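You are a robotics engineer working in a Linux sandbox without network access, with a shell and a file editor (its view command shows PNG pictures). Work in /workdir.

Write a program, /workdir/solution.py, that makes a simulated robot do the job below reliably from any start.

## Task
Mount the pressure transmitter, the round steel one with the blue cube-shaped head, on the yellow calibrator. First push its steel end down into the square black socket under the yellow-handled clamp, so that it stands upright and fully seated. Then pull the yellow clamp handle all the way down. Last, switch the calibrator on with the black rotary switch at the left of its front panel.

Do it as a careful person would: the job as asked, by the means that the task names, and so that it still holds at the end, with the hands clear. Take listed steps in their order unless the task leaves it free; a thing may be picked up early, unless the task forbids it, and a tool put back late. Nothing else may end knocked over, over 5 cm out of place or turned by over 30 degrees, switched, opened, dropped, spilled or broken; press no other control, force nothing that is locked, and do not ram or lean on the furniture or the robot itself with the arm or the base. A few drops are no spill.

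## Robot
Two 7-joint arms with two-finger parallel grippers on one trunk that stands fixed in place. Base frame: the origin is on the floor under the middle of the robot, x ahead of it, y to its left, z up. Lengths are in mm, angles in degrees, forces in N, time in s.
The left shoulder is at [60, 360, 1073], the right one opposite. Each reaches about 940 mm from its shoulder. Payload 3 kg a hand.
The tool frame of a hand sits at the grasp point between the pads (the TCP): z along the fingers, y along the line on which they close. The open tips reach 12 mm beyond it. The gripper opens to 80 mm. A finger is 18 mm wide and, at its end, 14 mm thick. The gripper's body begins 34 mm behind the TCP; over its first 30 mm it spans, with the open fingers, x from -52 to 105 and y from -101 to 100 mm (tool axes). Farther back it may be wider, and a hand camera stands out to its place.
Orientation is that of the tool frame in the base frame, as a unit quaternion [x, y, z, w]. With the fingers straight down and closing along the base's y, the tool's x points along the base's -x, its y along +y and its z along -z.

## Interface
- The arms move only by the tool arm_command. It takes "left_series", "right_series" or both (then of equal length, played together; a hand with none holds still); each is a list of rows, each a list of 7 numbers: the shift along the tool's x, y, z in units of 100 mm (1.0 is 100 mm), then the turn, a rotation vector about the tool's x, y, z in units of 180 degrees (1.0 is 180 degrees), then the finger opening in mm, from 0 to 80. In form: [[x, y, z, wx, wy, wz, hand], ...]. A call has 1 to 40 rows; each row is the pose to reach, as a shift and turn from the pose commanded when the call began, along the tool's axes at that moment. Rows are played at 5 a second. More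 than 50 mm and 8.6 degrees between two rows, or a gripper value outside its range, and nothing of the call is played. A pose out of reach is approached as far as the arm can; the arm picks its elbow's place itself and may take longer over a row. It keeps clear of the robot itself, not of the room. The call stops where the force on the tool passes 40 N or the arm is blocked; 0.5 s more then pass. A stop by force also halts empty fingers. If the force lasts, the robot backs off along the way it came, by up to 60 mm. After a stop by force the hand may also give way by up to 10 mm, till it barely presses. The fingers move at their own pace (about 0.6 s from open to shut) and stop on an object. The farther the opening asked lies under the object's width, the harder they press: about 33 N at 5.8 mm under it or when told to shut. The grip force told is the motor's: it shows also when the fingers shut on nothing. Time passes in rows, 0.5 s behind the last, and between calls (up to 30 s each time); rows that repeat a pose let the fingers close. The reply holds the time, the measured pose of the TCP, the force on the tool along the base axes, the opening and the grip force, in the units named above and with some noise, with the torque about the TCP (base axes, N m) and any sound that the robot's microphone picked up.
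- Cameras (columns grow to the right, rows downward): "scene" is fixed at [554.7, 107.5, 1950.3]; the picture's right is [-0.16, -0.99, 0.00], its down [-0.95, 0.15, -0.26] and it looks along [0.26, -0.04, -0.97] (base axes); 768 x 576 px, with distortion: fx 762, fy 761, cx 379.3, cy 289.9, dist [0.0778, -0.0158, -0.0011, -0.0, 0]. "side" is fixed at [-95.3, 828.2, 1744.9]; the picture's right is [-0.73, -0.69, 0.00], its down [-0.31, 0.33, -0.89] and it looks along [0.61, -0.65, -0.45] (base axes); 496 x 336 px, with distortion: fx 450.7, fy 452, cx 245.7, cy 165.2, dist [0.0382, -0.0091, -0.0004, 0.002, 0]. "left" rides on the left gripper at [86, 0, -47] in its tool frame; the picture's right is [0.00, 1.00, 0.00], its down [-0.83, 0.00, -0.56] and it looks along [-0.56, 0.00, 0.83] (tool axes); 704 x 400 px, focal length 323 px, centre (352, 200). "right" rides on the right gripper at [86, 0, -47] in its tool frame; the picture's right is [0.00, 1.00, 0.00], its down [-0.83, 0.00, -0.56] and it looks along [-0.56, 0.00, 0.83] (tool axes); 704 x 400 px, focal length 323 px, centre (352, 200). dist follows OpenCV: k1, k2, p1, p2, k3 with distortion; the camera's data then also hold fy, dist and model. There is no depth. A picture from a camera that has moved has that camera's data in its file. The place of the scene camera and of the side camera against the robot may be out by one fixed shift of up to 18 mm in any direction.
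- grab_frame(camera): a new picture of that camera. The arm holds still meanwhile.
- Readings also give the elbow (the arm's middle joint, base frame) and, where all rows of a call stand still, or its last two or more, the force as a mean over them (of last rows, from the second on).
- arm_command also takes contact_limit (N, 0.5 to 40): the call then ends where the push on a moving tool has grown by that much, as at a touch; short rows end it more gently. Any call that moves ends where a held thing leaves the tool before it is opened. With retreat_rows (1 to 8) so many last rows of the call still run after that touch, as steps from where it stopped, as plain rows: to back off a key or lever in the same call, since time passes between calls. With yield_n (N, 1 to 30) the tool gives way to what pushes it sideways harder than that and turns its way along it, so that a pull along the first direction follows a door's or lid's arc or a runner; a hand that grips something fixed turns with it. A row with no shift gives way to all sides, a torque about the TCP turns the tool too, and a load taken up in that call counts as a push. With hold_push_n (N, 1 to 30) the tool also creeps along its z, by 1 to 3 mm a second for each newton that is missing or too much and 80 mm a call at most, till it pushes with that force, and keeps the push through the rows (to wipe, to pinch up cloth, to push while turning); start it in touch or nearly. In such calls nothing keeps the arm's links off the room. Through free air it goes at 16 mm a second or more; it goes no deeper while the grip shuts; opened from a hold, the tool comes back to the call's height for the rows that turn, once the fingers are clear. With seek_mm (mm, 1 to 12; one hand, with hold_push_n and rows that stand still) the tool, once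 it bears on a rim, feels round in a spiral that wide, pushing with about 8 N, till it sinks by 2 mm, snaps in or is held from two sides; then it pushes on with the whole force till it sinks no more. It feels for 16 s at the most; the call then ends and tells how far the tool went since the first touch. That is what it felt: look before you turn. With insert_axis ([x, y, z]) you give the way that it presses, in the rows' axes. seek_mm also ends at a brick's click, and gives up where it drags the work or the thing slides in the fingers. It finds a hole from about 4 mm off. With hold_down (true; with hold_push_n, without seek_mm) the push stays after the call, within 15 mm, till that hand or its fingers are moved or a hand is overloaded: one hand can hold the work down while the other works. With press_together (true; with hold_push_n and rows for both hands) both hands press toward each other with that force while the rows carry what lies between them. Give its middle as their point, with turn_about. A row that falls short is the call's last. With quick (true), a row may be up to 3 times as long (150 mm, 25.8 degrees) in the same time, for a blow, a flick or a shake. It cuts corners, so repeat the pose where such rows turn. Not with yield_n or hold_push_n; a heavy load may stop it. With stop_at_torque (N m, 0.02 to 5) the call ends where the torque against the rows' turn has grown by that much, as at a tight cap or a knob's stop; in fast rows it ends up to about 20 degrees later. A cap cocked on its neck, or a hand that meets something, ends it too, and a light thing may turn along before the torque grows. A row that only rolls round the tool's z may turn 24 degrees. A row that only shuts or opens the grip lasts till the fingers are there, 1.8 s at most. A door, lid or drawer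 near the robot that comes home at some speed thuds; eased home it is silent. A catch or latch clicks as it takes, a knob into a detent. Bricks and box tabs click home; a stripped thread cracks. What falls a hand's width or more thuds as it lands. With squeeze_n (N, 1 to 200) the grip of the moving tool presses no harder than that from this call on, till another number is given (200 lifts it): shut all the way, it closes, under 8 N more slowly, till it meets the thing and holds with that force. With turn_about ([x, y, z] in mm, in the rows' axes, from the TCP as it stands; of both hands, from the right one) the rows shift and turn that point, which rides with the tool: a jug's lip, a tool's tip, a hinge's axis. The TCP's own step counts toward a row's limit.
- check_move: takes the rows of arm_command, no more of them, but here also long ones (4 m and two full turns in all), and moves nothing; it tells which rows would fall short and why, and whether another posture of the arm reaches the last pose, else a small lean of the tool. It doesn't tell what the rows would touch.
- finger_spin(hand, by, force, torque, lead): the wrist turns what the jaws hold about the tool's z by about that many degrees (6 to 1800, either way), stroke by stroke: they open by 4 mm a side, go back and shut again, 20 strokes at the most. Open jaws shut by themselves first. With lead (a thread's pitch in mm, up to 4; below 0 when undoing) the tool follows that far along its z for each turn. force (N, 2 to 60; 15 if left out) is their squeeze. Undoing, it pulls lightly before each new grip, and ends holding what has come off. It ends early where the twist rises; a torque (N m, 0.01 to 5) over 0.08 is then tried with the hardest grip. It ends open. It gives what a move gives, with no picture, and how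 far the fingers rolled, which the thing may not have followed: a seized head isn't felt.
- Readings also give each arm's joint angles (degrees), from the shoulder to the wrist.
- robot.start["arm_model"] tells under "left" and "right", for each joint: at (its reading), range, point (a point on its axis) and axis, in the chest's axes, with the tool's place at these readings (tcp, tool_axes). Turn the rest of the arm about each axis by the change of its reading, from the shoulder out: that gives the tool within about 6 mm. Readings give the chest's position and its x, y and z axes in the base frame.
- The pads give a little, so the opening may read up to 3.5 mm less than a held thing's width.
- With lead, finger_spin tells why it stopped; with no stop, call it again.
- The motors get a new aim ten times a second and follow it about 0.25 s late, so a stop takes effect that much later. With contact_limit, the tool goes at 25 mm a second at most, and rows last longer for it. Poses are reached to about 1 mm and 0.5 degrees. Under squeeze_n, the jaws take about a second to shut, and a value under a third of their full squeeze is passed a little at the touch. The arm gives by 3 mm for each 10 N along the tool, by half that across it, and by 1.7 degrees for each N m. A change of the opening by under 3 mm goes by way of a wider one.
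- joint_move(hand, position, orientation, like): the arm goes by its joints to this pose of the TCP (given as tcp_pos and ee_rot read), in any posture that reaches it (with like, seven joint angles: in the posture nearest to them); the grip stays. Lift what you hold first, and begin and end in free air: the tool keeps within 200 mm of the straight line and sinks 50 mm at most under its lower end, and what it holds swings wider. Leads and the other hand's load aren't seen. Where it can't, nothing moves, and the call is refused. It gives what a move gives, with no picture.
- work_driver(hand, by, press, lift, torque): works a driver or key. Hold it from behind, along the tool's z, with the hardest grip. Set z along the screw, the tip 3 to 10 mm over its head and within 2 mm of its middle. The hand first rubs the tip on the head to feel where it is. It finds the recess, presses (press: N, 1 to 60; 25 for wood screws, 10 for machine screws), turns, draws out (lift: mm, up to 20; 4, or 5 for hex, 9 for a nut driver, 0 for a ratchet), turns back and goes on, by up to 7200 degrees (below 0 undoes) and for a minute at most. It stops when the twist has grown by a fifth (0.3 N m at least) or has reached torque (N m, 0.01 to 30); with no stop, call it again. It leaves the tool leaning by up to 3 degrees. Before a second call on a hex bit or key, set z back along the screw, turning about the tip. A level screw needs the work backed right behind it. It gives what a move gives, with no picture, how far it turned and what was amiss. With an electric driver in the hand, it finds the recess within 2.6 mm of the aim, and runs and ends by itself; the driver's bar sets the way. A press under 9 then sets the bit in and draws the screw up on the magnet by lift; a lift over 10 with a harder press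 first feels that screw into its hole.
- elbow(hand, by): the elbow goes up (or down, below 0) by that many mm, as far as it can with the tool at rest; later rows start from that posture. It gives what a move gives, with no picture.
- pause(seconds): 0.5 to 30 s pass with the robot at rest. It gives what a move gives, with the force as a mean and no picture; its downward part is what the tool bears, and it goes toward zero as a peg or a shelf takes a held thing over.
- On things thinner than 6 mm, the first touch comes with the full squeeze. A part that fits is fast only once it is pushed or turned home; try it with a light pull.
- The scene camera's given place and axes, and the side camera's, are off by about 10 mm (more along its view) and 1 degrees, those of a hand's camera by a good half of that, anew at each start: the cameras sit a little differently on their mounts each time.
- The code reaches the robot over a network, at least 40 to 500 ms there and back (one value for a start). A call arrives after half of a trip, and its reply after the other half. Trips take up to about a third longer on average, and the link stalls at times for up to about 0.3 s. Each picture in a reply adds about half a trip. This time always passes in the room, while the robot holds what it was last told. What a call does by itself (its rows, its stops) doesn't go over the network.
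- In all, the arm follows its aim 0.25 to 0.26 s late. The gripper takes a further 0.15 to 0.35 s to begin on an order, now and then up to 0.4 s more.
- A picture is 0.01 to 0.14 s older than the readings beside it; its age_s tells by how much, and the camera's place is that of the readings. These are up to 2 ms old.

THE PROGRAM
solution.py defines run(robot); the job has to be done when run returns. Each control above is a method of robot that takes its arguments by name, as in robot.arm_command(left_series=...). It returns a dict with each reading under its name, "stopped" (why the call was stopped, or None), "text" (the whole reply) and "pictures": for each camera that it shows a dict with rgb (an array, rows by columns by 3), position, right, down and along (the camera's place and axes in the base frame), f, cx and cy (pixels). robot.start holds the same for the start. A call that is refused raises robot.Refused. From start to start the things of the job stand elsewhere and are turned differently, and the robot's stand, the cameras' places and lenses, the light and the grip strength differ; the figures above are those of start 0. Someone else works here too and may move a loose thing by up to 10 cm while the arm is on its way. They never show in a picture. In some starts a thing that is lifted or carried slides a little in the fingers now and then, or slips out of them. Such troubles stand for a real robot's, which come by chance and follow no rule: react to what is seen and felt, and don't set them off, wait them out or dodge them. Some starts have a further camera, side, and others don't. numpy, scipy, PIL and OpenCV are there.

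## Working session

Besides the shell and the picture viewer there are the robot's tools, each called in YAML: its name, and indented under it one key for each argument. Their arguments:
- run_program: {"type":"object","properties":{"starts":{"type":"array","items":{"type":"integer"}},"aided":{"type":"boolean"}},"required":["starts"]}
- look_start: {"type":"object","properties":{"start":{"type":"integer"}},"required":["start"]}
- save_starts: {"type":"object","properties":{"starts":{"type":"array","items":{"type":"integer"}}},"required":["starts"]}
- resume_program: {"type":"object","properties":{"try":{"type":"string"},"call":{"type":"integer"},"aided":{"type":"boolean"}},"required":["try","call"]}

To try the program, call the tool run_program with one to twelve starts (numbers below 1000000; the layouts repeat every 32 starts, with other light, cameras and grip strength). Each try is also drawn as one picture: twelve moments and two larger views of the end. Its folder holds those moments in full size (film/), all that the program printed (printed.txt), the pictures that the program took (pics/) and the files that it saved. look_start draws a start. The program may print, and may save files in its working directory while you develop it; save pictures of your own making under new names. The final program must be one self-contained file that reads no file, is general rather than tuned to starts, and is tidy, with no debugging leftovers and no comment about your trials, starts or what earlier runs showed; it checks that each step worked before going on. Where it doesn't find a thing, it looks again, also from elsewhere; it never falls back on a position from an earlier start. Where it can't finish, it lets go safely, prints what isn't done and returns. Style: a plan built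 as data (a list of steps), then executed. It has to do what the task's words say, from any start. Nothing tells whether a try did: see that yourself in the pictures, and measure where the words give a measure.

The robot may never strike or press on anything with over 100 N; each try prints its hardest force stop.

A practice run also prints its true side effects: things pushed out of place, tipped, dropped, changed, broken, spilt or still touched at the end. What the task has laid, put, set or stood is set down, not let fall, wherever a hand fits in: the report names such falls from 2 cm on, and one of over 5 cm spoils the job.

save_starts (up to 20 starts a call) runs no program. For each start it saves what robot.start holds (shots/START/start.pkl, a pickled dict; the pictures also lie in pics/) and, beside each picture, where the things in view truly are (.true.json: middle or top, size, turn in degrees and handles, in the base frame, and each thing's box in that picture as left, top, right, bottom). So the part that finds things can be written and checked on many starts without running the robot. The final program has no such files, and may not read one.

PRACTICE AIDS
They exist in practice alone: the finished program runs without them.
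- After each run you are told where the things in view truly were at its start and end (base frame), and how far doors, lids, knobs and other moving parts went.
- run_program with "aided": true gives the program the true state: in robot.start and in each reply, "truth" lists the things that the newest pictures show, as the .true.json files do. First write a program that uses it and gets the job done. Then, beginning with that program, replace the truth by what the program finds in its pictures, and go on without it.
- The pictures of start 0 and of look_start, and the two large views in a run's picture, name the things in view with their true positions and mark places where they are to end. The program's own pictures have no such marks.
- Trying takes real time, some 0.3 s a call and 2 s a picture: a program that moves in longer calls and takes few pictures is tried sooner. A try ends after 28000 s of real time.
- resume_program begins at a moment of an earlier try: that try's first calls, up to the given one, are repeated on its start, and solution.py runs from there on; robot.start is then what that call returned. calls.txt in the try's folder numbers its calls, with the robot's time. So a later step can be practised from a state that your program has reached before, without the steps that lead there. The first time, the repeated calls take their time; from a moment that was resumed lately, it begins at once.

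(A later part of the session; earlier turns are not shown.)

```bash
cd /workdir && cat src/c_sight.py
```

```text
# ---------------------------------------------------------------- how things look

Body = namedtuple("Body", "frame solids")              # solids and their pose in a camera's frame
Marks = namedtuple("Marks", "points pixels normals colours blur")
Fit = namedtuple("Fit", "state cover share count")     # share: how much of the outline was found

BLACK, YELLOW, BLUE, STEEL, HIDING = range(5)


class Solid:
    """The convex hull of some corners, padded by a radius."""

    def __init__(self, corners, radius, colour):
        self.corners, self.radius, self.colour = np.array(corners, float), radius, colour
        outer = (self.corners[:, None] + radius * lattice(*[(-1, 1)] * 3)).reshape(-1, 3)
        self.planes = np.unique(ConvexHull(outer).equations.round(4), axis=0)


def block(low, high, radius=0, colour=HIDING):
    return Solid(lattice(*zip(*padded((low, high), -radius))), radius, colour)


def prism(a, b, radius, sides, colour, first=0):
    """A prism about the line from a to b, which runs along x or along z."""
    ring = [turn(unit(np.subtract(b, a)), first + 360 * k / sides) @ Y * radius for k in range(sides)]
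    return Solid(np.r_[np.add(a, ring), np.add(b, ring)], 0, colour)


def mirrored(*solids, spread=0):
    return [Solid((solid.corners + spread / 2 * Y) * [1, side, 1], solid.radius, solid.colour)
            for solid in solids for side in (1, -1)]


RIG_SOLIDS = [
    block((-32.1, -28.3, 12.9), (-25, 28.3, 32), 1.1, BLACK),            # walls of the socket
    block((25, -28.3, 12.9), (32.1, 28.3, 32), 1.1, BLACK),
    *mirrored(block((-32.1, 21, 12.9), (32.1, 28.3, 32), 1.1, BLACK),
              block((136.3, 105.4, 1.6), (164, 115, 155.4), 4.5, BLACK),  # corner guards
              block((296, 105.4, 1.6), (322, 115, 155.4), 4.5, BLACK),
              block((57, 13, 12), (83, 28, 166))),                       # posts
    block((138.4, -54.9, 91.9), (139.4, 54.9, 121.4), 0, BLACK),         # frame of the display
    Solid([(230.4, -45, 185.8), (230.4, 45, 185.8)], 5.5, BLACK),           # carrying handle
    prism((117, -68, 50.7), (139, -68, 50.7), 12.5, 12, BLACK),          # pressure dial
    prism((134, 75, 45), (139, 75, 45), 12.8, 12, BLACK),                # base of the switch
    block((143, -108.8, 11), (319, 108.8, 150.3), 4, YELLOW),            # case
    block((140, -105, 0), (143, 105, 150)),                              # front panel
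    block((116, 62, 29), (130, 88, 61)),                                 # bar of the switch
    block((55, -38, 120), (85, 38, 168)),                                # bolts of the clamp
]
LEVER_SOLIDS = [Solid([(70.7, 0, 300), (80, 0, 360)], 10.2, YELLOW), *[block(*box) for box in LEVER]]
FINGER_SOLIDS = [block((-9.5, 2, -4.6), (9.6, 9.1, 9.6), 0, BLACK), block((-9.5, -0.5, -4.6), (9.6, 2, 9.6)),
                 block((-9, 9.5, -5), (9, 14.5, 9.6)), block((-10.5, 9.5, -40), (10.5, 24, -5))]
HEAD_MIDDLE = np.array([0, 0, 81.0])
TRANSMITTER_SOLIDS = [
    block((-14.9, -14.9, 66), (14.9, 14.9, 96.3), 3.5, BLUE),
    prism((15, 0, 81), (21, 0, 81), 7, 8, HIDING),                       # cable gland
    prism((0, 0, 23), (0, 0, 55), 17.6, 16, STEEL),                      # label
    prism((0, 0, 55), (0, 0, 64), 17.4, 16, STEEL),
    prism((0, 0, 16), (0, 0, 23), 17.4, 16, STEEL),
    prism((0, 0, 0), (0, 0, 14), 21.1, 6, STEEL, 30),                    # hexagonal foot
]
TRANSMITTER_CORE = [*TRANSMITTER_SOLIDS[:2], prism((0, 0, 0), (0, 0, 64), 17.5, 8, STEEL)]
LOGGER_SOLIDS, LOGGER_HALO = [block(*LOGGER, 5, BLUE)], [block(*padded(LOGGER, 2))]


def ray_entries(body, rays):
    """How far each ray of the camera goes till it meets each solid, or inf; also for stacked frames."""
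    inverse = np.linalg.inv(body.frame)
    ways = np.float32(inverse[..., :3, :3] @ rays.T)
    entries = []
    for solid in body.solids:
        rates = np.float32(solid.planes[:, :3]) @ ways + 1e-9
        crossings = np.float32(-solid.planes @ inverse[..., 3:]) / rates
        enter, leave = np.where(rates < 0, crossings, 0).max(-2), np.where(rates > 0, crossings, np.inf).min(-2)
        entries.append(np.where(enter < leave, enter, np.inf))
    return np.array(entries)


def first_hits(rays, bodies):
    return np.min([ray_entries(body, rays).min(0) for body in bodies], 0)


def hidden(points, bodies):
    """Which points of the camera's frame lie behind one of the bodies."""
    return first_hits(unit(points), bodies) < np.linalg.norm(points, axis=1) - 3


def ramp(values, low, high):
    return np.clip((values - low) / (high - low), 0, 1)


# ---------------------------------------------------------------- pictures

class View:
    """One picture, free of distortion, and the camera's pose as it was given (base frame)."""

    def __init__(self, camera, picture, opening=None, arms=()):
        self.camera = camera
        self.fingers = None if opening is None else mirrored(*FINGER_SOLIDS, spread=opening)
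        self.arms = [Solid([centre], 0.85 * radius, HIDING) for bulk in arms for centre, radius in zip(*bulk)]
        self.given = camera_pose(picture)
        self.focal = np.array([picture["f"], picture.get("fy", picture["f"])])
        self.centre = np.array([picture["cx"], picture["cy"]]) - 0.5
        rgb = np.asarray(picture["rgb"], np.float32)
        self.size = np.array(rgb.shape[1::-1])
        if picture.get("dist") is not None:
            matrix = np.c_[np.r_[np.diag(self.focal), [[0, 0]]], [*self.centre, 1]]
            maps = cv2.initUndistortRectifyMap(matrix, np.array(picture["dist"], float), None, matrix,
                                               rgb.shape[1::-1], cv2.CV_32FC1)
            rgb = cv2.remap(rgb, *maps, cv2.INTER_LINEAR, borderMode=cv2.BORDER_REPLICATE)
        self.classify(cv2.GaussianBlur(rgb / np.percentile(rgb, 70), (0, 0), 0.6))

    def classify(self, rgb):
        """Masks of the colours, judged against the bench's pale blue, and shades that step at their edges."""
        red, green, blue = cv2.split(rgb)
        light = self.light = (red + green + blue) / 3
        coolness, blueness = (blue - red) / (blue + red + 0.1), (blue - green) / (blue + green + 0.2)
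        pale = (coolness > 0.05) & (coolness < 0.24) & (green > 1.09 * red) & (light > 0.65)
        usual = [np.median(image[pale]) for image in (coolness, blueness)] if pale.mean() > 0.04 else (0.12, 0.03)
        coolness, blueness = coolness - usual[0], blueness - usual[1]
        deep_blue = ramp(blueness, 0.04, 0.075) * ramp(coolness, 0, 0.05)
        self.bench = np.float32((coolness > -0.055) & (light > 0.33) & (deep_blue < 0.5))
        self.masks = np.array([ramp(rgb.max(2), 0.72, 0.5), ramp(coolness, -0.25, -0.37), deep_blue, 1 - deep_blue])
        self.shades = np.array([-light, red - blue, 2 * blue - green - red, light + 2 * (red - blue)])

    def project(self, points):
        return self.centre + self.focal * points[..., :2] / np.maximum(points[..., 2:], 1)

    def rays(self, pixels):
        return unit(np.c_[(pixels - self.centre) / self.focal, np.ones(len(pixels))])

    def shows(self, pixels, margin=0):
        return ((pixels >= margin) & (pixels <= self.size - 1 - margin)).all(-1)

    def sample(self, image, pixels):
        return ndimage.map_coordinates(image, [pixels[..., 1], pixels[..., 0]], order=1, mode="nearest")

    def spot(self, frames, points, image):
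        """For each frame, the mean of an image over those of its points that are in the picture."""
        pixels = self.project(place(frames, points))
        shown = self.shows(pixels)
        return (self.sample(image, pixels) * shown).sum(-1) / np.maximum(shown.sum(-1), len(points) / 2)

    def outline(self, body, others):
        """Marks along those parts of a body's outline that nothing hides."""
        found = [np.zeros((0, 7))]
        for owner, solid in enumerate(body.solids):
            corners = place(body.frame, solid.corners)
            if solid.colour == HIDING or corners[:, 2].min() < 15:
                continue
            hull = corners[cv2.convexHull(np.float32(self.project(corners)), returnPoints=False)[:, 0]]
            ends = np.roll(hull, -1, 0)
            counts = np.minimum(np.linalg.norm(self.project(hull) - self.project(ends), axis=1) / 5 + 0.4, 25)
            for a, b, outward, count in zip(hull, ends, unit(np.cross(ends, hull) + 1e-9), counts.astype(int)):
                points = a + (np.arange(count)[:, None] + 0.7) / (count + 0.4) * (b - a) + solid.radius * outward
                found.append(np.hstack([points, np.tile([*outward, owner], (count, 1))]))
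        points, outward, owners = np.split(np.concatenate(found), [3, 6], axis=1)
        colours = np.array([solid.colour for solid in body.solids])
        own = colours[owners[:, 0].astype(int)]
        beside = points + outward * (0.3 + 1.5 * points[:, 2:] / self.focal[0])
        entries = ray_entries(body, unit(beside))
        merging = np.isfinite(entries) & (colours[:, None] == own) & (own != STEEL)
        covered = (entries < np.linalg.norm(beside, axis=1) - 3) | merging
        covered &= np.arange(len(colours))[:, None] != owners.T
        pixels = self.project(points)
        good = self.shows(pixels, 4) & ~covered.any(0) & ~hidden(beside, others)
        return Marks(place(np.linalg.inv(body.frame), points[good]), pixels[good],
                     unit(outward[good, :2] / self.focal), own[good],
                     np.hypot(0.6, 0.4 * self.focal[0] / points[good, 2]))

    def edges(self, marks, offsets):
        """How strongly the picture shows each mark's kind of edge at these offsets along its normal."""
        strengths = np.zeros((len(marks.pixels), len(offsets)))
        for colour in set(marks.colours):
            own = marks.colours == colour
            normals = marks.normals[own, None]
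            line = marks.pixels[own, None] + offsets[:, None] * normals
            step = self.sample(self.shades[colour], line - normals) - self.sample(self.shades[colour], line + normals)
            inside = self.sample(self.masks[colour], line - 2 * normals)
            strengths[own] = (np.abs(step) if colour == STEEL else np.maximum(step, 0)) * inside
        return strengths


def nearest_edges(strengths, offsets):
    """For each row, where its best peak near the middle lies, and how far that can be trusted."""
    before, here, after = strengths[:, :-2], strengths[:, 1:-1], strengths[:, 2:]
    merit = np.where((here > before) & (here >= after), here * np.exp(-(offsets[1:-1] / 2.5) ** 2), 0)
    at = np.arange(len(merit)), merit.argmax(1)
    shift = (after - before)[at] / np.maximum(2 * (2 * here - before - after)[at], 1e-6)
    return offsets[1:-1][at[1]] + np.clip(shift, -1, 1) * (offsets[1] - offsets[0]), ramp(merit[at], 0.05, 0.2)


def best_draw(strengths, slopes, start):
    """Search a normal spread of states for the one that puts most marks on edges."""
    random = np.random.default_rng(0)
    table, middle = ramp(strengths, 0.06, 0.25), strengths.shape[1] // 2
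    axes = np.linalg.svd(slopes, full_matrices=False)[2][:9]
    centre, root = axes @ start, np.eye(len(axes))
    origin, slopes = slopes @ start, slopes @ axes.T
    for _ in range(9):
        blur = max(0.4 * np.median(np.linalg.norm(slopes @ root, axis=1)), 0.7)
        smooth = ndimage.gaussian_filter1d(table, blur, axis=1, mode="constant") * (1 + blur / 2)
        draws = centre + 1.2 * random.normal(size=(1200, len(axes))) @ root.T
        columns = np.clip(np.rint(draws @ slopes.T - origin) + middle, 0, 2 * middle).astype(int)
        scores = np.minimum(smooth, 1)[np.arange(len(table)), columns].sum(1) - 0.6 * (draws ** 2).sum(1)
        elite = draws[np.argsort(-scores)[:60]]
        centre, root = elite.mean(0), np.linalg.cholesky(np.cov(elite.T) + 1e-6 * np.eye(len(axes)))
    return centre @ axes


def fit(mean, cover, shown):
    """Correct a normally spread guess till outlines fall on the edges in the pictures.

    shown(state) lists what is to be seen, as (view, body, the other bodies).
    """
    root = np.linalg.cholesky(cover)
    draw = np.zeros(len(mean))
    for searching in (True, True, False, False, False):
        state = mean + root @ draw
        sights = [(view, view.outline(body, others)) for view, body, others in shown(state)]
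        blur = np.concatenate([marks.blur for _, marks in sights])
        if len(blur) < 6:
            return Fit(mean, cover, 0, 0)

        def moved(change):
            return np.concatenate([(view.project(place(body.frame, marks.points)) - marks.pixels) * marks.normals
                                   for (view, marks), (_, body, _) in zip(sights, shown(state + change))]).sum(1)

        slopes = np.array([moved(column / 100) for column in root.T]).T * 100
        reach = int(np.clip(3.5 * np.linalg.norm(slopes, axis=1).max(), 5, 70))
        offsets = np.arange(-reach, reach + 1) if searching else np.arange(-4, 4.1, 0.5)
        strengths = np.concatenate([view.edges(marks, offsets) for view, marks in sights])
        if searching:
            draw = best_draw(strengths, slopes, draw)
            continue
        misses, trust = nearest_edges(strengths, offsets)
        for _ in range(3):
            agreement = trust / (1 + (misses / (1.5 * blur)) ** 2) ** 2
            weighted = slopes.T * agreement / (2 * blur) ** 2
            information = np.eye(len(mean)) + weighted @ slopes
            step = np.linalg.solve(information, weighted @ misses - draw)
            draw, misses = draw + step, misses - slopes @ step
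    share = np.mean((trust > 0.3) & (np.abs(misses) < 1.5 * blur))
    return Fit(mean + root @ draw, root @ np.linalg.solve(information, root.T), share, len(blur))


def nudged(frame, change):
    """The frame shifted and turned in its own axes (mm and degrees)."""
    return frame @ pose(turn(change[3:], 1), change[:3])
```

```bash
cd /workdir && cat src/d_eyes.py; cat devrun.py; cat build.py; cat solution.py
```

```text
# ---------------------------------------------------------------- finding things

CAMERAS = ("left", "right", "scene", "side")
RIG_DOUBT = (20, 20, 2, 0.02, 0.02, 3)
HAND_CAMERA_DOUBT, FIXED_CAMERA_DOUBT = (5, 5, 8, 0.45, 0.45, 0.45), (13, 13, 17, 0.7, 0.7, 0.7)
DRIFT = np.r_[0.2, 0.2, 0.2, 0, 0, 0.03, np.repeat([(0.1, 0.03)] * 4, 3)]
CASE_TOP = np.array([230.0, 0, 150])
RIG_PATTERN = [     # points, what they look like, weight
    (lattice((160, 195, 270, 305), (-90, -45, 0, 45, 90), (150,)), YELLOW, 1.0),
    (np.r_[lattice((110, 350), (-80, 0, 80), (150,)), lattice((170, 290), (-140, 140), (150,))], YELLOW, -0.5),
    (np.r_[lattice((-28, 28), (-15, 15), (32,)), lattice((-15, 15), (-24, 24), (32,))], BLACK, 1.5),
    (lattice((-42, 0, 45), (-40, 40), (12,)), BLACK, -0.7),
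    (np.r_[lattice((-70,), (-30, 30), (0,)), lattice((-30, 20), (-75, 75), (0,))], BLACK, -0.7),
]
STANDING_DOUBT, FALLEN_DOUBT, HELD_DOUBT = (5, 5, 1, 0.2, 0.2, 8), (4, 4, 4, 6, 6, 10), (4, 1.5, 4, 1.5, 5, 5)
LOGGER_DOUBT = (6, 6, 0.5, 0.2, 0.2, 10)
ROLLS = np.array([pose(turn(Z, roll)) for roll in range(0, 360, 15)])
QUARTERS = ROLLS[::6]
LIKELY, CERTAIN = 0.5, 0.72


def blobs(mask, least):
    """Centre pixels and areas of a mask's patches, the largest first."""
    cleaned = cv2.morphologyEx(np.uint8(mask > 0.5), cv2.MORPH_OPEN, np.ones((3, 3)))
    _, _, stats, centres = cv2.connectedComponentsWithStats(cleaned)
    areas = stats[:, cv2.CC_STAT_AREA]
    return [(centres[k], areas[k]) for k in 1 + np.argsort(-areas[1:]) if areas[k] >= least]


def at_height(view, camera, pixel, height):
    """Where a pixel's ray from this camera pose meets a level, and how far off that is."""
    ray = camera[:3, :3] @ view.rays(pixel[None])[0]
    distance = (height - camera[2, 3]) / (ray[2] or 1e-9)
    return camera[:3, 3] + distance * ray, distance


def rig_guesses(view):
    """Rough poses of the rig in the base frame, from its yellow case and black socket."""
    smooth = [cv2.GaussianBlur(mask, (0, 0), 2) for mask in view.masks]
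    turned = np.array([pose(turn(Z, yaw)) @ pose(position=-CASE_TOP) for yaw in range(0, 360, 4)])
    shifts = lattice(range(-100, 101, 10), range(-100, 101, 10), (0,))
    guesses = []
    for pixel, _ in blobs(view.masks[YELLOW], 300)[:3]:
        top, distance = at_height(view, view.given, pixel, BENCH_HEIGHT + CASE_TOP[2])
        if 0 < distance < 2500:
            frames = np.repeat(turned, len(shifts), 0)
            frames[:, :3, 3] += top + np.tile(shifts, (len(turned), 1))
            seen = np.linalg.inv(view.given) @ frames
            scores = sum(weight * view.spot(seen, points, smooth[colour]) for points, colour, weight in RIG_PATTERN)
            for _ in range(3):
                best = np.argmax(scores)
                guesses.append((scores[best], frames[best]))
                scores[np.linalg.norm(frames[:, :3, 3] - frames[best, :3, 3], axis=1) < 35] = -9
    return [frame for score, frame in sorted(guesses, key=lambda guess: -guess[0])[:4] if score > 0.4]


def resting_poses(middle):
    """The ways in which the transmitter can stand, lean or lie with the middle of its head at this point."""
    frames = np.array([pose(turn(Z, yaw) @ turn(Y, lean) @ turn(Z, roll), middle) @ pose(position=-HEAD_MIDDLE)
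                       for lean in range(0, 136, 15) for yaw in range(0, 360, 15) for roll in range(0, 360, 90)])
    ground = lowest(frames)
    unrest = np.abs(ground - RIM / 2)
    return frames[unrest < max(RIM / 2 + 12, unrest.min() + 1)]


def stood_up(frame):
    """The nearest pose in which the transmitter stands on the bench, in the socket or on its rim."""
    level = min((0, SEAT, RIM), key=lambda height: abs(frame[2, 3] - height))
    return pose(turn(Z, heading_of(frame)), (*place(frame, HEAD_MIDDLE)[:2], level))


class Eyes:
    """Keeps the estimates of the rig's pose and of each camera's mounting error, and finds things."""

    def __init__(self, cell):
        self.cell = cell
        self.anchor = self.state = self.cover = None

    # -- pictures

    def view(self, camera, reply):
        if camera in CAMERAS[:2]:
            return View(camera, reply["pictures"][camera], opening=self.cell.reading[f"{camera}_gripper_width"])
        return View(camera, reply["pictures"][camera], arms=[arm.present_bulk() for arm in self.cell.arms])

    def grab(self, camera):
        return self.view(camera, self.cell.robot.grab_frame(camera=camera))

    def look(self, arm):
        """A new picture from a hand, which also corrects the estimates."""
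        view = self.grab(arm.side)
        arm.offset = (view.given @ np.linalg.inv(arm.mount))[:3, 3] - arm.reported()[:3, 3]
        if arm.load is not None:
            self.cell.transmitter = arm.tool() @ arm.load
        self.register(view)
        return view

    def overviews(self):
        """A new picture from the camera overhead, if the rig can be made out in it."""
        view = self.grab("scene")
        return [view] if self.register(view) else []

    def bodies(self, view, state=None, transmitter=True):
        """The rig, then the fingers if it is a hand's picture, then the other known things."""
        state = self.state if state is None else state
        number = CAMERAS.index(view.camera)
        correction = np.linalg.inv(nudged(np.eye(4), state[6:].reshape(-1, 6)[number]))
        rig = correction @ np.linalg.inv(view.given) @ nudged(self.anchor, state[:6])
        bodies = [Body(rig, RIG_SOLIDS)]
        if view.fingers:
            bodies.append(Body(correction @ np.linalg.inv(self.cell.arms[number].mount), view.fingers))
        elif self.cell.rig is not None:
            bodies.append(Body(correction @ np.linalg.inv(view.given), view.arms))
        bodies.append(Body(rig @ lever_at(self.cell.lever_angle), LEVER_SOLIDS))
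        if self.cell.logger is not None:
            bodies.append(Body(rig @ self.cell.logger, LOGGER_SOLIDS))
        if transmitter and self.cell.transmitter is not None:
            bodies.append(Body(rig @ self.cell.transmitter, TRANSMITTER_SOLIDS))
        return bodies

    # -- the rig

    def match(self, view, k=0, looseness=0):
        """Fit the estimates to the outline of the view's k-th body; looseness lets them change more."""
        def shown(state):
            bodies = self.bodies(view, state)
            return [(view, bodies.pop(k), bodies)]

        return fit(self.state, self.cover + np.diag((looseness * DRIFT) ** 2), shown)

    def adopt(self, found, least):
        """Take a fit over if it found at least this share of the outline."""
        if found.share > least:
            self.state, self.cover = found.state, found.cover
            self.cell.rig = nudged(self.anchor, self.state[:6])
        return found.share > least

    def register(self, view):
        """Correct the estimates by the fingers' outline and then the rig's; False if that was not found."""
        self.cover = self.cover + np.diag(DRIFT ** 2)
        if view.fingers:
            self.adopt(self.match(view, 1), 0.55)
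        if self.adopt(self.match(view), 0.55):
            return True
        loose = self.match(view, looseness=12)
        return loose.count > 60 and self.adopt(loose, 0.75)

    def is_sure(self):
        return self.cell.rig is not None and np.trace(self.cover[:3, :3]) < 3 ** 2

    def find_rig(self, view):
        """Start the estimates afresh from this picture; False if it does not show the calibrator."""
        doubt = np.concatenate([RIG_DOUBT] + [HAND_CAMERA_DOUBT] * 2 + [FIXED_CAMERA_DOUBT] * 2)
        self.state, self.cover = np.zeros(len(doubt)), np.diag(doubt ** 2)
        tried = []
        for self.anchor in rig_guesses(view):
            found = self.match(view)
            if found.share > 0.55 and found.count > (150 if view.fingers else 50):
                tried.append((found.share * found.count, self.anchor, found))
        if not tried:
            return False
        _, self.anchor, found = max(tried, key=lambda entry: entry[0])
        return self.adopt(found, 0.55)

    # -- the loose things

    def free_range(self, view, rays):
        """How far along each ray a new blue thing would show; against the logger it would not show at all."""
        bodies = self.bodies(view, transmitter=False)
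        free = view.shows(view.project(1000 * rays))
        if self.cell.logger is not None:
            free &= np.isinf(first_hits(rays, [Body(bodies[-1].frame, LOGGER_HALO)]))
        return np.where(free, first_hits(rays, bodies), 0)

    def blue_places(self, views, spread):
        """Places over the bench that look blue from all sides about so far around, the bluest first."""
        step = 5
        axes = [*map(np.arange, *WORK_AREA, (step, step)), np.arange(0, 135, step)]
        voxels = lattice(*axes)
        seen = [place(self.bodies(view)[0].frame, voxels) for view in views]
        some = np.any([view.sample(view.masks[BLUE], view.project(points)) > 0.5
                       for view, points in zip(views, seen)], 0)
        some[some] = box_gaps(voxels[some], FIXTURES) > 0
        total = count = 0
        for view, points in zip(views, seen):
            blue, black = (view.sample(mask, view.project(points[some])) for mask in view.masks[[BLUE, BLACK]])
            shown = self.free_range(view, unit(points[some])) > np.linalg.norm(points[some], axis=1)
            total, count = total + shown * (blue - 0.5 * (1 - blue) * (1 - black)), count + shown
        votes = np.zeros(len(voxels))
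        votes[some] = np.maximum(total / np.maximum(count, 2), 0)
        votes = ndimage.gaussian_filter(votes.reshape([*map(len, axes)]), np.divide(spread, step), mode="constant")
        votes = votes.ravel()
        while votes.max() > 0.06:
            middle = voxels[np.argmax(votes)]
            votes[np.linalg.norm(voxels - middle, axis=1) < 28] = 0
            yield middle

    def refine(self, views, guess, doubt, axes=np.eye(3), solids=TRANSMITTER_SOLIDS):
        """Fit a thing's outline; the doubt is along and about these axes, through its head."""
        about = pose(axes, place(guess, HEAD_MIDDLE))
        scenes = [(view, self.bodies(view, transmitter=False)) for view in views]

        def frame(state):
            return nudged(about, state) @ np.linalg.inv(about) @ guess

        def shown(state):
            return [(view, Body(bodies[0].frame @ frame(state), solids), bodies) for view, bodies in scenes]

        found = fit(np.zeros(6), np.diag(np.square(doubt, dtype=float)), shown)
        return frame(found.state), found.share

    def find_logger(self, views):
        """The pose of the blue logger, or None."""
        for middle in itertools.islice(self.blue_places(views, (7, 9, 18)), 2):
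            fits = [self.refine(views, pose(turn(Z, yaw), middle * (1, 1, 0)), LOGGER_DOUBT, solids=LOGGER_SOLIDS)
                    for yaw in range(0, 180, 45)]
            frame, share = max(fits, key=lambda found: found[1])
            if share > 0.55:
                return frame
        return None

    def likeness(self, views, frames):
        """How well poses that share the place of the head explain the pictures' colours; 1 is perfect."""
        total, weight = np.zeros(len(frames)), 0
        disc = lattice(range(-90, 91, 3), range(-90, 91, 3))
        disc = disc[np.hypot(*disc.T) < 91]
        for view in views:
            seen = self.bodies(view)[0].frame @ frames
            middle = place(seen[0], HEAD_MIDDLE)
            across = unit(np.cross(middle, Y))
            points = middle + disc @ [across, np.cross(across, unit(middle))]
            pixels, rays = view.project(points), unit(points)
            limit = self.free_range(view, rays)
            entries = ray_entries(Body(seen, TRANSMITTER_CORE), rays)
            part = np.where(entries.min(0) < limit, entries.argmin(0), 3)
            blue, black, bench = (view.sample(mask, pixels) for mask in (*view.masks[[BLUE, BLACK]], view.bench))
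            around = (np.hypot(*disc.T) < 36) & (limit > np.linalg.norm(middle))
            evidence = np.array([2 * blue - 1, 4 * black - 2, 0.1 - 0.25 * bench - blue, -blue * around])
            total += np.maximum(evidence[part, np.arange(len(disc))].sum(1) / 150, -0.2)
            weight += around[np.hypot(*disc.T) < 20].mean()
        return total / max(weight, 0.6)

    def at_rest(self, views, guess):
        """The transmitter's pose near the guess, exactly upright if it stands, and how well that fits."""
        frame = guess
        if tilt(guess) > 1:
            frame, share = self.refine(views, guess, FALLEN_DOUBT, guess[:3, :3])
        if tilt(frame) < 5:
            frame, share = self.refine(views, stood_up(frame), STANDING_DOUBT)
        return frame, max((share + self.likeness(views, frame @ QUARTERS).max()) / 2, share - 0.15)

    def follow(self, view, guess):
        """The pose of the transmitter if it rests near the guess, else None; one picture tells depth least well."""
        away = unit((guess - self.cell.to_rig(view.given))[:3, 3] * (1, 1, 0))
        fits = [self.at_rest([view], shifted(guess, depth * away)) for depth in (0, -18, 18, -36, 36)]
        frame, merit = max(fits, key=lambda found: found[1] + 0.05 * (found is fits[0]))
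        return frame if merit > LIKELY else None

    def held(self, view, tool, guess):
        """The pose of the transmitter between the fingers, where it can swing and slide down, or None."""
        across = tool[:3, 1]
        forward = unit(np.cross(across, guess[:3, 2]))
        axes = np.c_[forward, across, np.cross(forward, across)]
        head = pose(position=place(guess, HEAD_MIDDLE))
        fits = []
        for swing, drop in lattice((0, -12, 12), (0, 7, 14, 21)):
            slid = shifted(head @ pose(turn(across, swing)) @ np.linalg.inv(head) @ guess, -drop * Z)
            fits.append(self.refine([view], slid, HELD_DOUBT, axes))
            if fits[-1][1] > CERTAIN:
                break
        frame, share = max(fits, key=lambda found: found[1])
        return frame if share > LIKELY else None

    def guesses(self, views):
        """Rough poses of the transmitter at each blue place: upright first, then the likeliest others."""
        for middle in itertools.islice(self.blue_places(views, (9, 9, 11)), 5):
            frames = resting_poses(middle)
            scores = self.likeness(views, frames)
            leads = [stood_up(frames[0])] if frames[0, 2, 2] > 0.99 else []
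            while len(leads) < 4 and scores.max() > 0.1:
                leads.append(frames[np.argmax(scores)])
                scores[frames[:, :3, 2] @ leads[-1][:3, 2] > 0.92] = 0
            for rolled in (lead @ ROLLS for lead in leads):
                yield rolled[np.argmax(self.likeness(views, rolled))]

    def search(self, views):
        """The transmitter's pose, wherever on the bench it stands, leans or lies, or None."""
        best, best_merit = None, LIKELY
        for guess in self.guesses(views):
            frame, merit = self.at_rest(views, guess)
            if merit > best_merit:
                best, best_merit = frame, merit
            if merit > CERTAIN:
                break
        return None if best is None else best @ QUARTERS[np.argmax(self.likeness(views, best @ QUARTERS))]

    def find_things(self, views):
        """Look for the blue logger and then for the transmitter; False if that is not found."""
        self.cell.logger = self.cell.transmitter = None
        self.cell.logger = self.find_logger(views)
        self.cell.transmitter = self.search(views)
        return self.cell.transmitter is not None

    def clutter(self, views):
        """Boxes around whatever stands loose on the bench: what no picture shows to be empty."""
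        step, levels = 8, np.arange(4, 100, 10)
        axes = [np.arange(low + 14, high, step) for low, high in zip(*WORK_AREA)]
        shape = len(axes[0]), len(axes[1]), len(levels)
        voxels = lattice(*axes, levels)
        empty, seen = np.zeros(len(voxels), bool), np.zeros(len(voxels), int)
        for view in views:
            bodies = self.bodies(view)
            points = place(bodies[0].frame, voxels)
            pixels = view.project(points)
            clear = view.shows(pixels) & ~empty
            clear[clear] = np.isinf(first_hits(unit(points[clear]), bodies))
            bare = cv2.morphologyEx(view.bench, cv2.MORPH_CLOSE, np.ones((3, 3)))
            empty[clear] = view.sample(bare, pixels[clear]) > 0.9
            seen += clear
        heights = 10 * np.cumprod(~empty.reshape(shape), 2).sum(2)
        ground = voxels.reshape(*shape, 3)[:, :, 0]
        known = self.cell.obstacles(lever=False, clutter=False)[1:] + [LEADS]
        loose = (heights >= 20) & (seen.reshape(shape)[..., :2].max(2) >= 2) & (box_gaps(ground, known) > 12)
        boxes = []
        for tall, share in ((loose, 25), (loose & (heights > 60), 80)):
            labels, count = ndimage.label(ndimage.binary_opening(tall, np.ones((2, 2))))
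            for patch in (labels == k for k in range(1, count + 1)):
                low, high = padded((ground[patch].min(0), ground[patch].max(0)), step / 2)
                boxes.append(((*low[:2], 0), (*high[:2], max(np.percentile(heights[patch], share), 60))))
        return boxes

    # -- the clamp and the switch

    def dial(self, view, frames, stripe, beside, image):
        """For each frame of the rig, how far a stripe in plain sight outshines both of its sides."""
        rig, *others = self.bodies(view)
        frames = rig.frame @ frames
        middles = place(frames, stripe.mean(0, keepdims=True))[:, 0]
        sides = np.maximum(*[view.spot(frames, stripe + sign * beside, image) for sign in (1, -1)])
        in_sight = view.shows(view.project(middles)) & ~hidden(middles, others[:1])
        return (view.spot(frames, stripe, image) - sides) * in_sight

    def lever_angle(self, view):
        """How far the clamp's handle is pulled down, or None if the picture does not show it."""
        angles = np.arange(-2, LEVER_SWING + 8, 0.5)
        stripe = HANDLE + lattice(range(-28, 29, 4)) * HANDLE_AXIS
        stripe = np.r_[stripe - 6 * X, stripe + 6 * X]
        scores = self.dial(view, np.array([lever_at(angle) for angle in angles]), stripe, 22 * X, view.masks[YELLOW])
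        return float(np.median(angles[scores > scores.max() - 0.1])) if scores.max() > 0.75 else None

    def switch_angle(self, view):
        """How far the switch's white mark leans to the right, or None if the picture does not show it."""
        trials = lattice(range(-45, 46, 5), range(-2, 3), range(-2, 3))
        frames = np.array([pose(turn(X, angle), (SWITCH_FACE, SWITCH[1] + y, SWITCH[2] + z)) for angle, y, z in trials])
        scores = self.dial(view, frames, lattice((0,), (0,), range(3, 11)), 3 * Y, view.light)
        return trials[np.argmax(scores), 0] if scores.max() > 0.2 else None
import sys,time,traceback; sys.path.insert(0,'/workdir')
from dev import *
import main
S={};PLAN0=list(main.PLAN)
def chain(n=5,skip=('send','go','move','grab','look','view','note2','grab2','<listcomp>','carry_out','run','survey2','choose_closely')):
    f=sys._getframe(2);o=[]
    while f and f.f_code.co_name!='carry_out':
        if f.f_code.co_name not in skip: o.append(f.f_code.co_name)
        f=f.f_back
    return o[:n]
note=Arm.note
def note2(a,reply):
    ok=note(a,reply);n=chain()
    if a.cell.rig is not None and ('travel' not in n or not ok): say(a,a.side[0]+' '+'<'.join(n[:2]))
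    return ok
Arm.note=note2
def grab2(e,camera):
    r=e.cell.robot.grab_frame(camera=camera);c=e.cell
    LOG.append((chain()[0],camera,{k:v for k,v in c.reading.items() if k not in('pictures','arm_model')},r,dict(lever=c.lever_angle,load=[a.load for a in c.arms],chain=chain())));S['last']=r
    return e.view(camera,r)
Eyes.grab=grab2
def truth_item():
    if 'truth' not in S['last']: return None
    t=named(S['last']).get('pressure transmitter')
    return t
def report(name):
    f=getattr(Eyes,name)
    def g(e,*a,**k):
        t0=time.process_time();out=f(e,*a,**k);o=f'   [{len(LOG)-1}] {name} ';r=S['last'];T=named(r) if 'truth' in r else {}
        if name in('follow','held','search'):
            t=T.get('pressure transmitter')
            if out is None: o+='NONE'
            else: o+=f'{out[:3,3]} tilt {tilt(out):.1f} yaw {np.degrees(np.arctan2(out[1,0],out[0,0])):.0f}'
            if t:
                c=place(np.linalg.inv(e.cell.rig),t['centre']);o+=f" | true centre {c} tilt {t['tilt']} yaw {(t['yaw']-90-np.degrees(np.arctan2(e.cell.rig[1,0],e.cell.rig[0,0]))+180)%360-180:.0f}"
                if out is not None: o+=f' ERR {place(out,48*Z)-c}'
        elif name=='register':
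            o+=str(out)+' '+a[0].camera
            if 'F' in S: d=np.linalg.inv(S['F'])@e.cell.rig;o+=f' rig err {d[:3,3]} {np.degrees(d[1,0]):.2f}'
        elif name=='clutter': o+=str([np.r_[b[0][:2],b[1]].round().astype(int).tolist() for b in out])
        else: o+=f"{out} true {T.get('transmitter clamp' if name=='lever_angle' else 'loop calibrator power switch',{}).get('now')}"
        print(o);return out
    setattr(Eyes,name,g)
for n in('follow','held','search','register','clutter','lever_angle','switch_angle'): report(n)
choose=Job.choose
def choose2(j,*a,**k):
    c=choose(j,*a,**k);print('   choose',chain()[0],c and (c.arm.side,round(c.score,1),round(float(c.stroke.gap),1),round(float(c.stroke.cost),1)));return c
Job.choose=choose2
import json,os
CFG=json.load(open('/workdir/inject.json')) if os.path.exists('/workdir/inject.json') else {}
send=Arm.send
def send2(a,aims,**o):
    if 'drop' in S and a.load is not None and 'deliver' in chain(9) and len(aims)>1:
        P=a.cell.to_rig(np.array(aims))@a.load;near=(np.hypot(P[:,0,3],P[:,1,3])<=S['drop'])&(P[:,2,3]>35)
        if near.any():
            k=int(near.argmax());del S['drop'];print('INJECTED DROP at',P[k,:3,3])
            part=np.array((list(aims)+[aims[-1]]*9)[:k+5]);moves=np.linalg.inv(a.aim)@part
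            rows=np.c_[moves[:,:3,3]/100,Rotation.from_matrix(moves[:,:3,:3]).as_rotvec()/np.pi,np.where(np.arange(len(part))>=k,42,0)]
            r=a.cell.robot.arm_command(**{f'{a.side}_series':rows.tolist()});a.note(r);a.aim=a.reported();a.opening=42
            a.load=None;a.cell.reading['stopped']='injected'
            return False
    return send(a,aims,**o)
Arm.send=send2
ATT0=list(main.SWITCH_ATTITUDES)
find_rig=Eyes.find_rig
def find_rig2(e,v):
    if S.get('blind',0)>0: S['blind']-=1;print('BLIND',v.camera);return False
    ok=find_rig(e,v);print('find_rig',v.camera,ok);return ok
Eyes.find_rig=find_rig2
survey=Job.survey
def survey2(j):
    survey(j)
    if 'move' in S:
        rnd=S.pop('move');boxes=j.cell.obstacles(transmitter=False)[1:];real=j.cell.transmitter
        for _ in range(200):
            d=rnd.uniform(*CFG['move']);f=shifted(real@pose(turn(Z,rnd.uniform(-40,40))),turn(Z,rnd.uniform(0,360))@X*d)
            if f[0,3]>-170 and clearance([f],TRANSMITTER,boxes)[0]>20: j.cell.transmitter=f;print('INJECTED MOVE',real[:3,3],'believed',f[:3,3]);break
Job.survey=survey2
def run(robot):
    S.clear();LOG.clear()
    rnd=np.random.default_rng(int(abs(sum(robot.start['left_joint angles']))*1000+abs(robot.start['left_tcp_pos'][0])*10+robot.start['pictures']['scene']['f']*100))
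    if 'drop' in CFG: S['drop']=rnd.uniform(*CFG['drop'])
    if 'att' in CFG: main.SWITCH_ATTITUDES[:]=[ATT0[CFG['att']]];print('ATT',main.SWITCH_ATTITUDES)
    if 'blind' in CFG: S['blind']=int(rnd.choice(CFG['blind']))
    if 'move' in CFG: S['move']=rnd
    main.PLAN[:]=PLAN0[:CFG.get('steps',9)]
    if 'truth' in robot.start: S['F']=rig_of(robot.start)
    try: main.run(robot)
    except Exception: print(traceback.format_exc())
    finally: pickle.dump(LOG,open('log.pkl','wb'));print(' '*2450+'.')
import glob,os
text=''.join(open(f).read() for f in sorted(glob.glob('/workdir/src/[a-z]_*.py')))
if open('/workdir/main.py').read()!=text:
    open(f'/workdir/main{os.getpid()}.tmp','w').write(text);os.replace(f'/workdir/main{os.getpid()}.tmp','/workdir/main.py')
import sys,traceback; sys.path.insert(0,'/workdir')
from devrun import run
```

```bash
cd /workdir && python -c "import build" && ls inject.json 2>&1; cat work/pj.py; cat work/pt.py; cat show.py
```

```text
ls: cannot access 'inject.json': No such file or directory
from pg import *
for key in sys.argv[1:]:
    j=made(key) if key in C else case(int(key))[1];out,ok=solve(j,5);print(key,' | '.join(re.sub(r'gap|cost|grip| ',' ',o).replace('  ',' ') for o in out),'' if ok else 'FAIL',flush=True)
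from data import *
import time,types,json,copy
from bench import load
import main
np.set_printoptions(suppress=True,precision=0,linewidth=200)
def tbox(t,Fi):
    c=place(Fi,t['centre']);R=Fi[:3,:3]@turn(Z,t['yaw']);h=np.abs(R)@np.array(t['size'])/2+4;return ((*(c-h)[:2],0),(*(c+h)[:2],max((c+h)[2],60)))
def job_of(i):
    s,T,F=load(i);F[2,3]=850;Fi=np.linalg.inv(F)
    j=Job(types.SimpleNamespace(start=s));c=j.cell;c.rig=F
    t=T['pressure transmitter'];c.transmitter=Fi@pose(turn(Z,t['yaw']-90),np.array(t['centre'])-48*Z)
    seen={}
    for f in glob.glob(f'shots/{i}/pics/*.true.json'):
        for t in json.load(open(f))['things']:
            if t['name'] in('data logger','meter register'): seen[tuple(t['centre'])]=t
    c.clutter=[tbox(t,Fi) for t in seen.values()]
    for a in c.arms: s[a.side+'_joint angles']=[-15,-35,0,105,0,105,0]
    j.arm=min(c.arms,key=lambda arm: np.linalg.norm(arm.chain.shoulder - c.rig[:3, 3]))
    j.rest=lambda a:None
    j.employ=lambda a:setattr(j,'arm',a)
    return j
def hp(T): return np.array([np.degrees(np.arctan2(-T[0,1],T[1,1])),np.degrees(np.arcsin(-T[2,0]))])
def solve(j,depth=4):
    out=[];c=j.cell
    for _ in range(depth):
        t0=time.time()
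        try: ch=j.plan_transfer()
        except Trouble: out.append(f'NO WAY {time.time()-t0:.0f}s');return out,False
        d=ch.stroke.detail;seat=d.goal[2,3]==SEAT
        out.append(f"{ch.arm.side[0]} sc {ch.score:.0f} gap {ch.stroke.gap:.0f} cost {ch.stroke.cost:.0f} grip p{np.degrees(np.arccos(-d.grip[2,2])):.0f} h{d.grip[2,3]:.0f} -> "+('SEAT' if seat else f'{place(d.goal,CENTRE)} t{tilt(d.goal):.0f}')+f' {time.time()-t0:.0f}s')
        if seat: return out,True
        c.transmitter=d.goal
    return out,False
if __name__=='__main__':
  for i in map(int,sys.argv[1:]):
    j=job_of(i);p=j.cell.transmitter[:2,3];out,ok=solve(j);print(i,p,' | '.join(out),'' if ok else 'FAIL',flush=True)
import sys,glob,re
# show.py RUN[:start] ... : the mounting part of the logs, briefly
full='-a' in sys.argv
for a in sys.argv[1:]:
  if a[0]=='-': continue
  n,_,st=a.partition(':')
  for d in sorted(glob.glob(f'/workdir/runs/{n}_start{st or "*"}')):
    print('#####',d.split('/')[-1])
    for l in open(d+'/printed.txt'):
        l=re.sub(r' M \[[^]]*\]| q \[[^]]*\]|np.float64|the force on the tool changed by as much.*| \[\]$','',l.rstrip());l=re.sub(r' +',' ',l).replace('[ ','[')
        if 'choose pull_clamp' in l and not full: break
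        if 'register True' in l or l.startswith('---') or ('-b' in sys.argv and re.match(r'[lr] ',l) and 'stopped' not in l and 'heard' not in l): continue
        print(l[:330])
```

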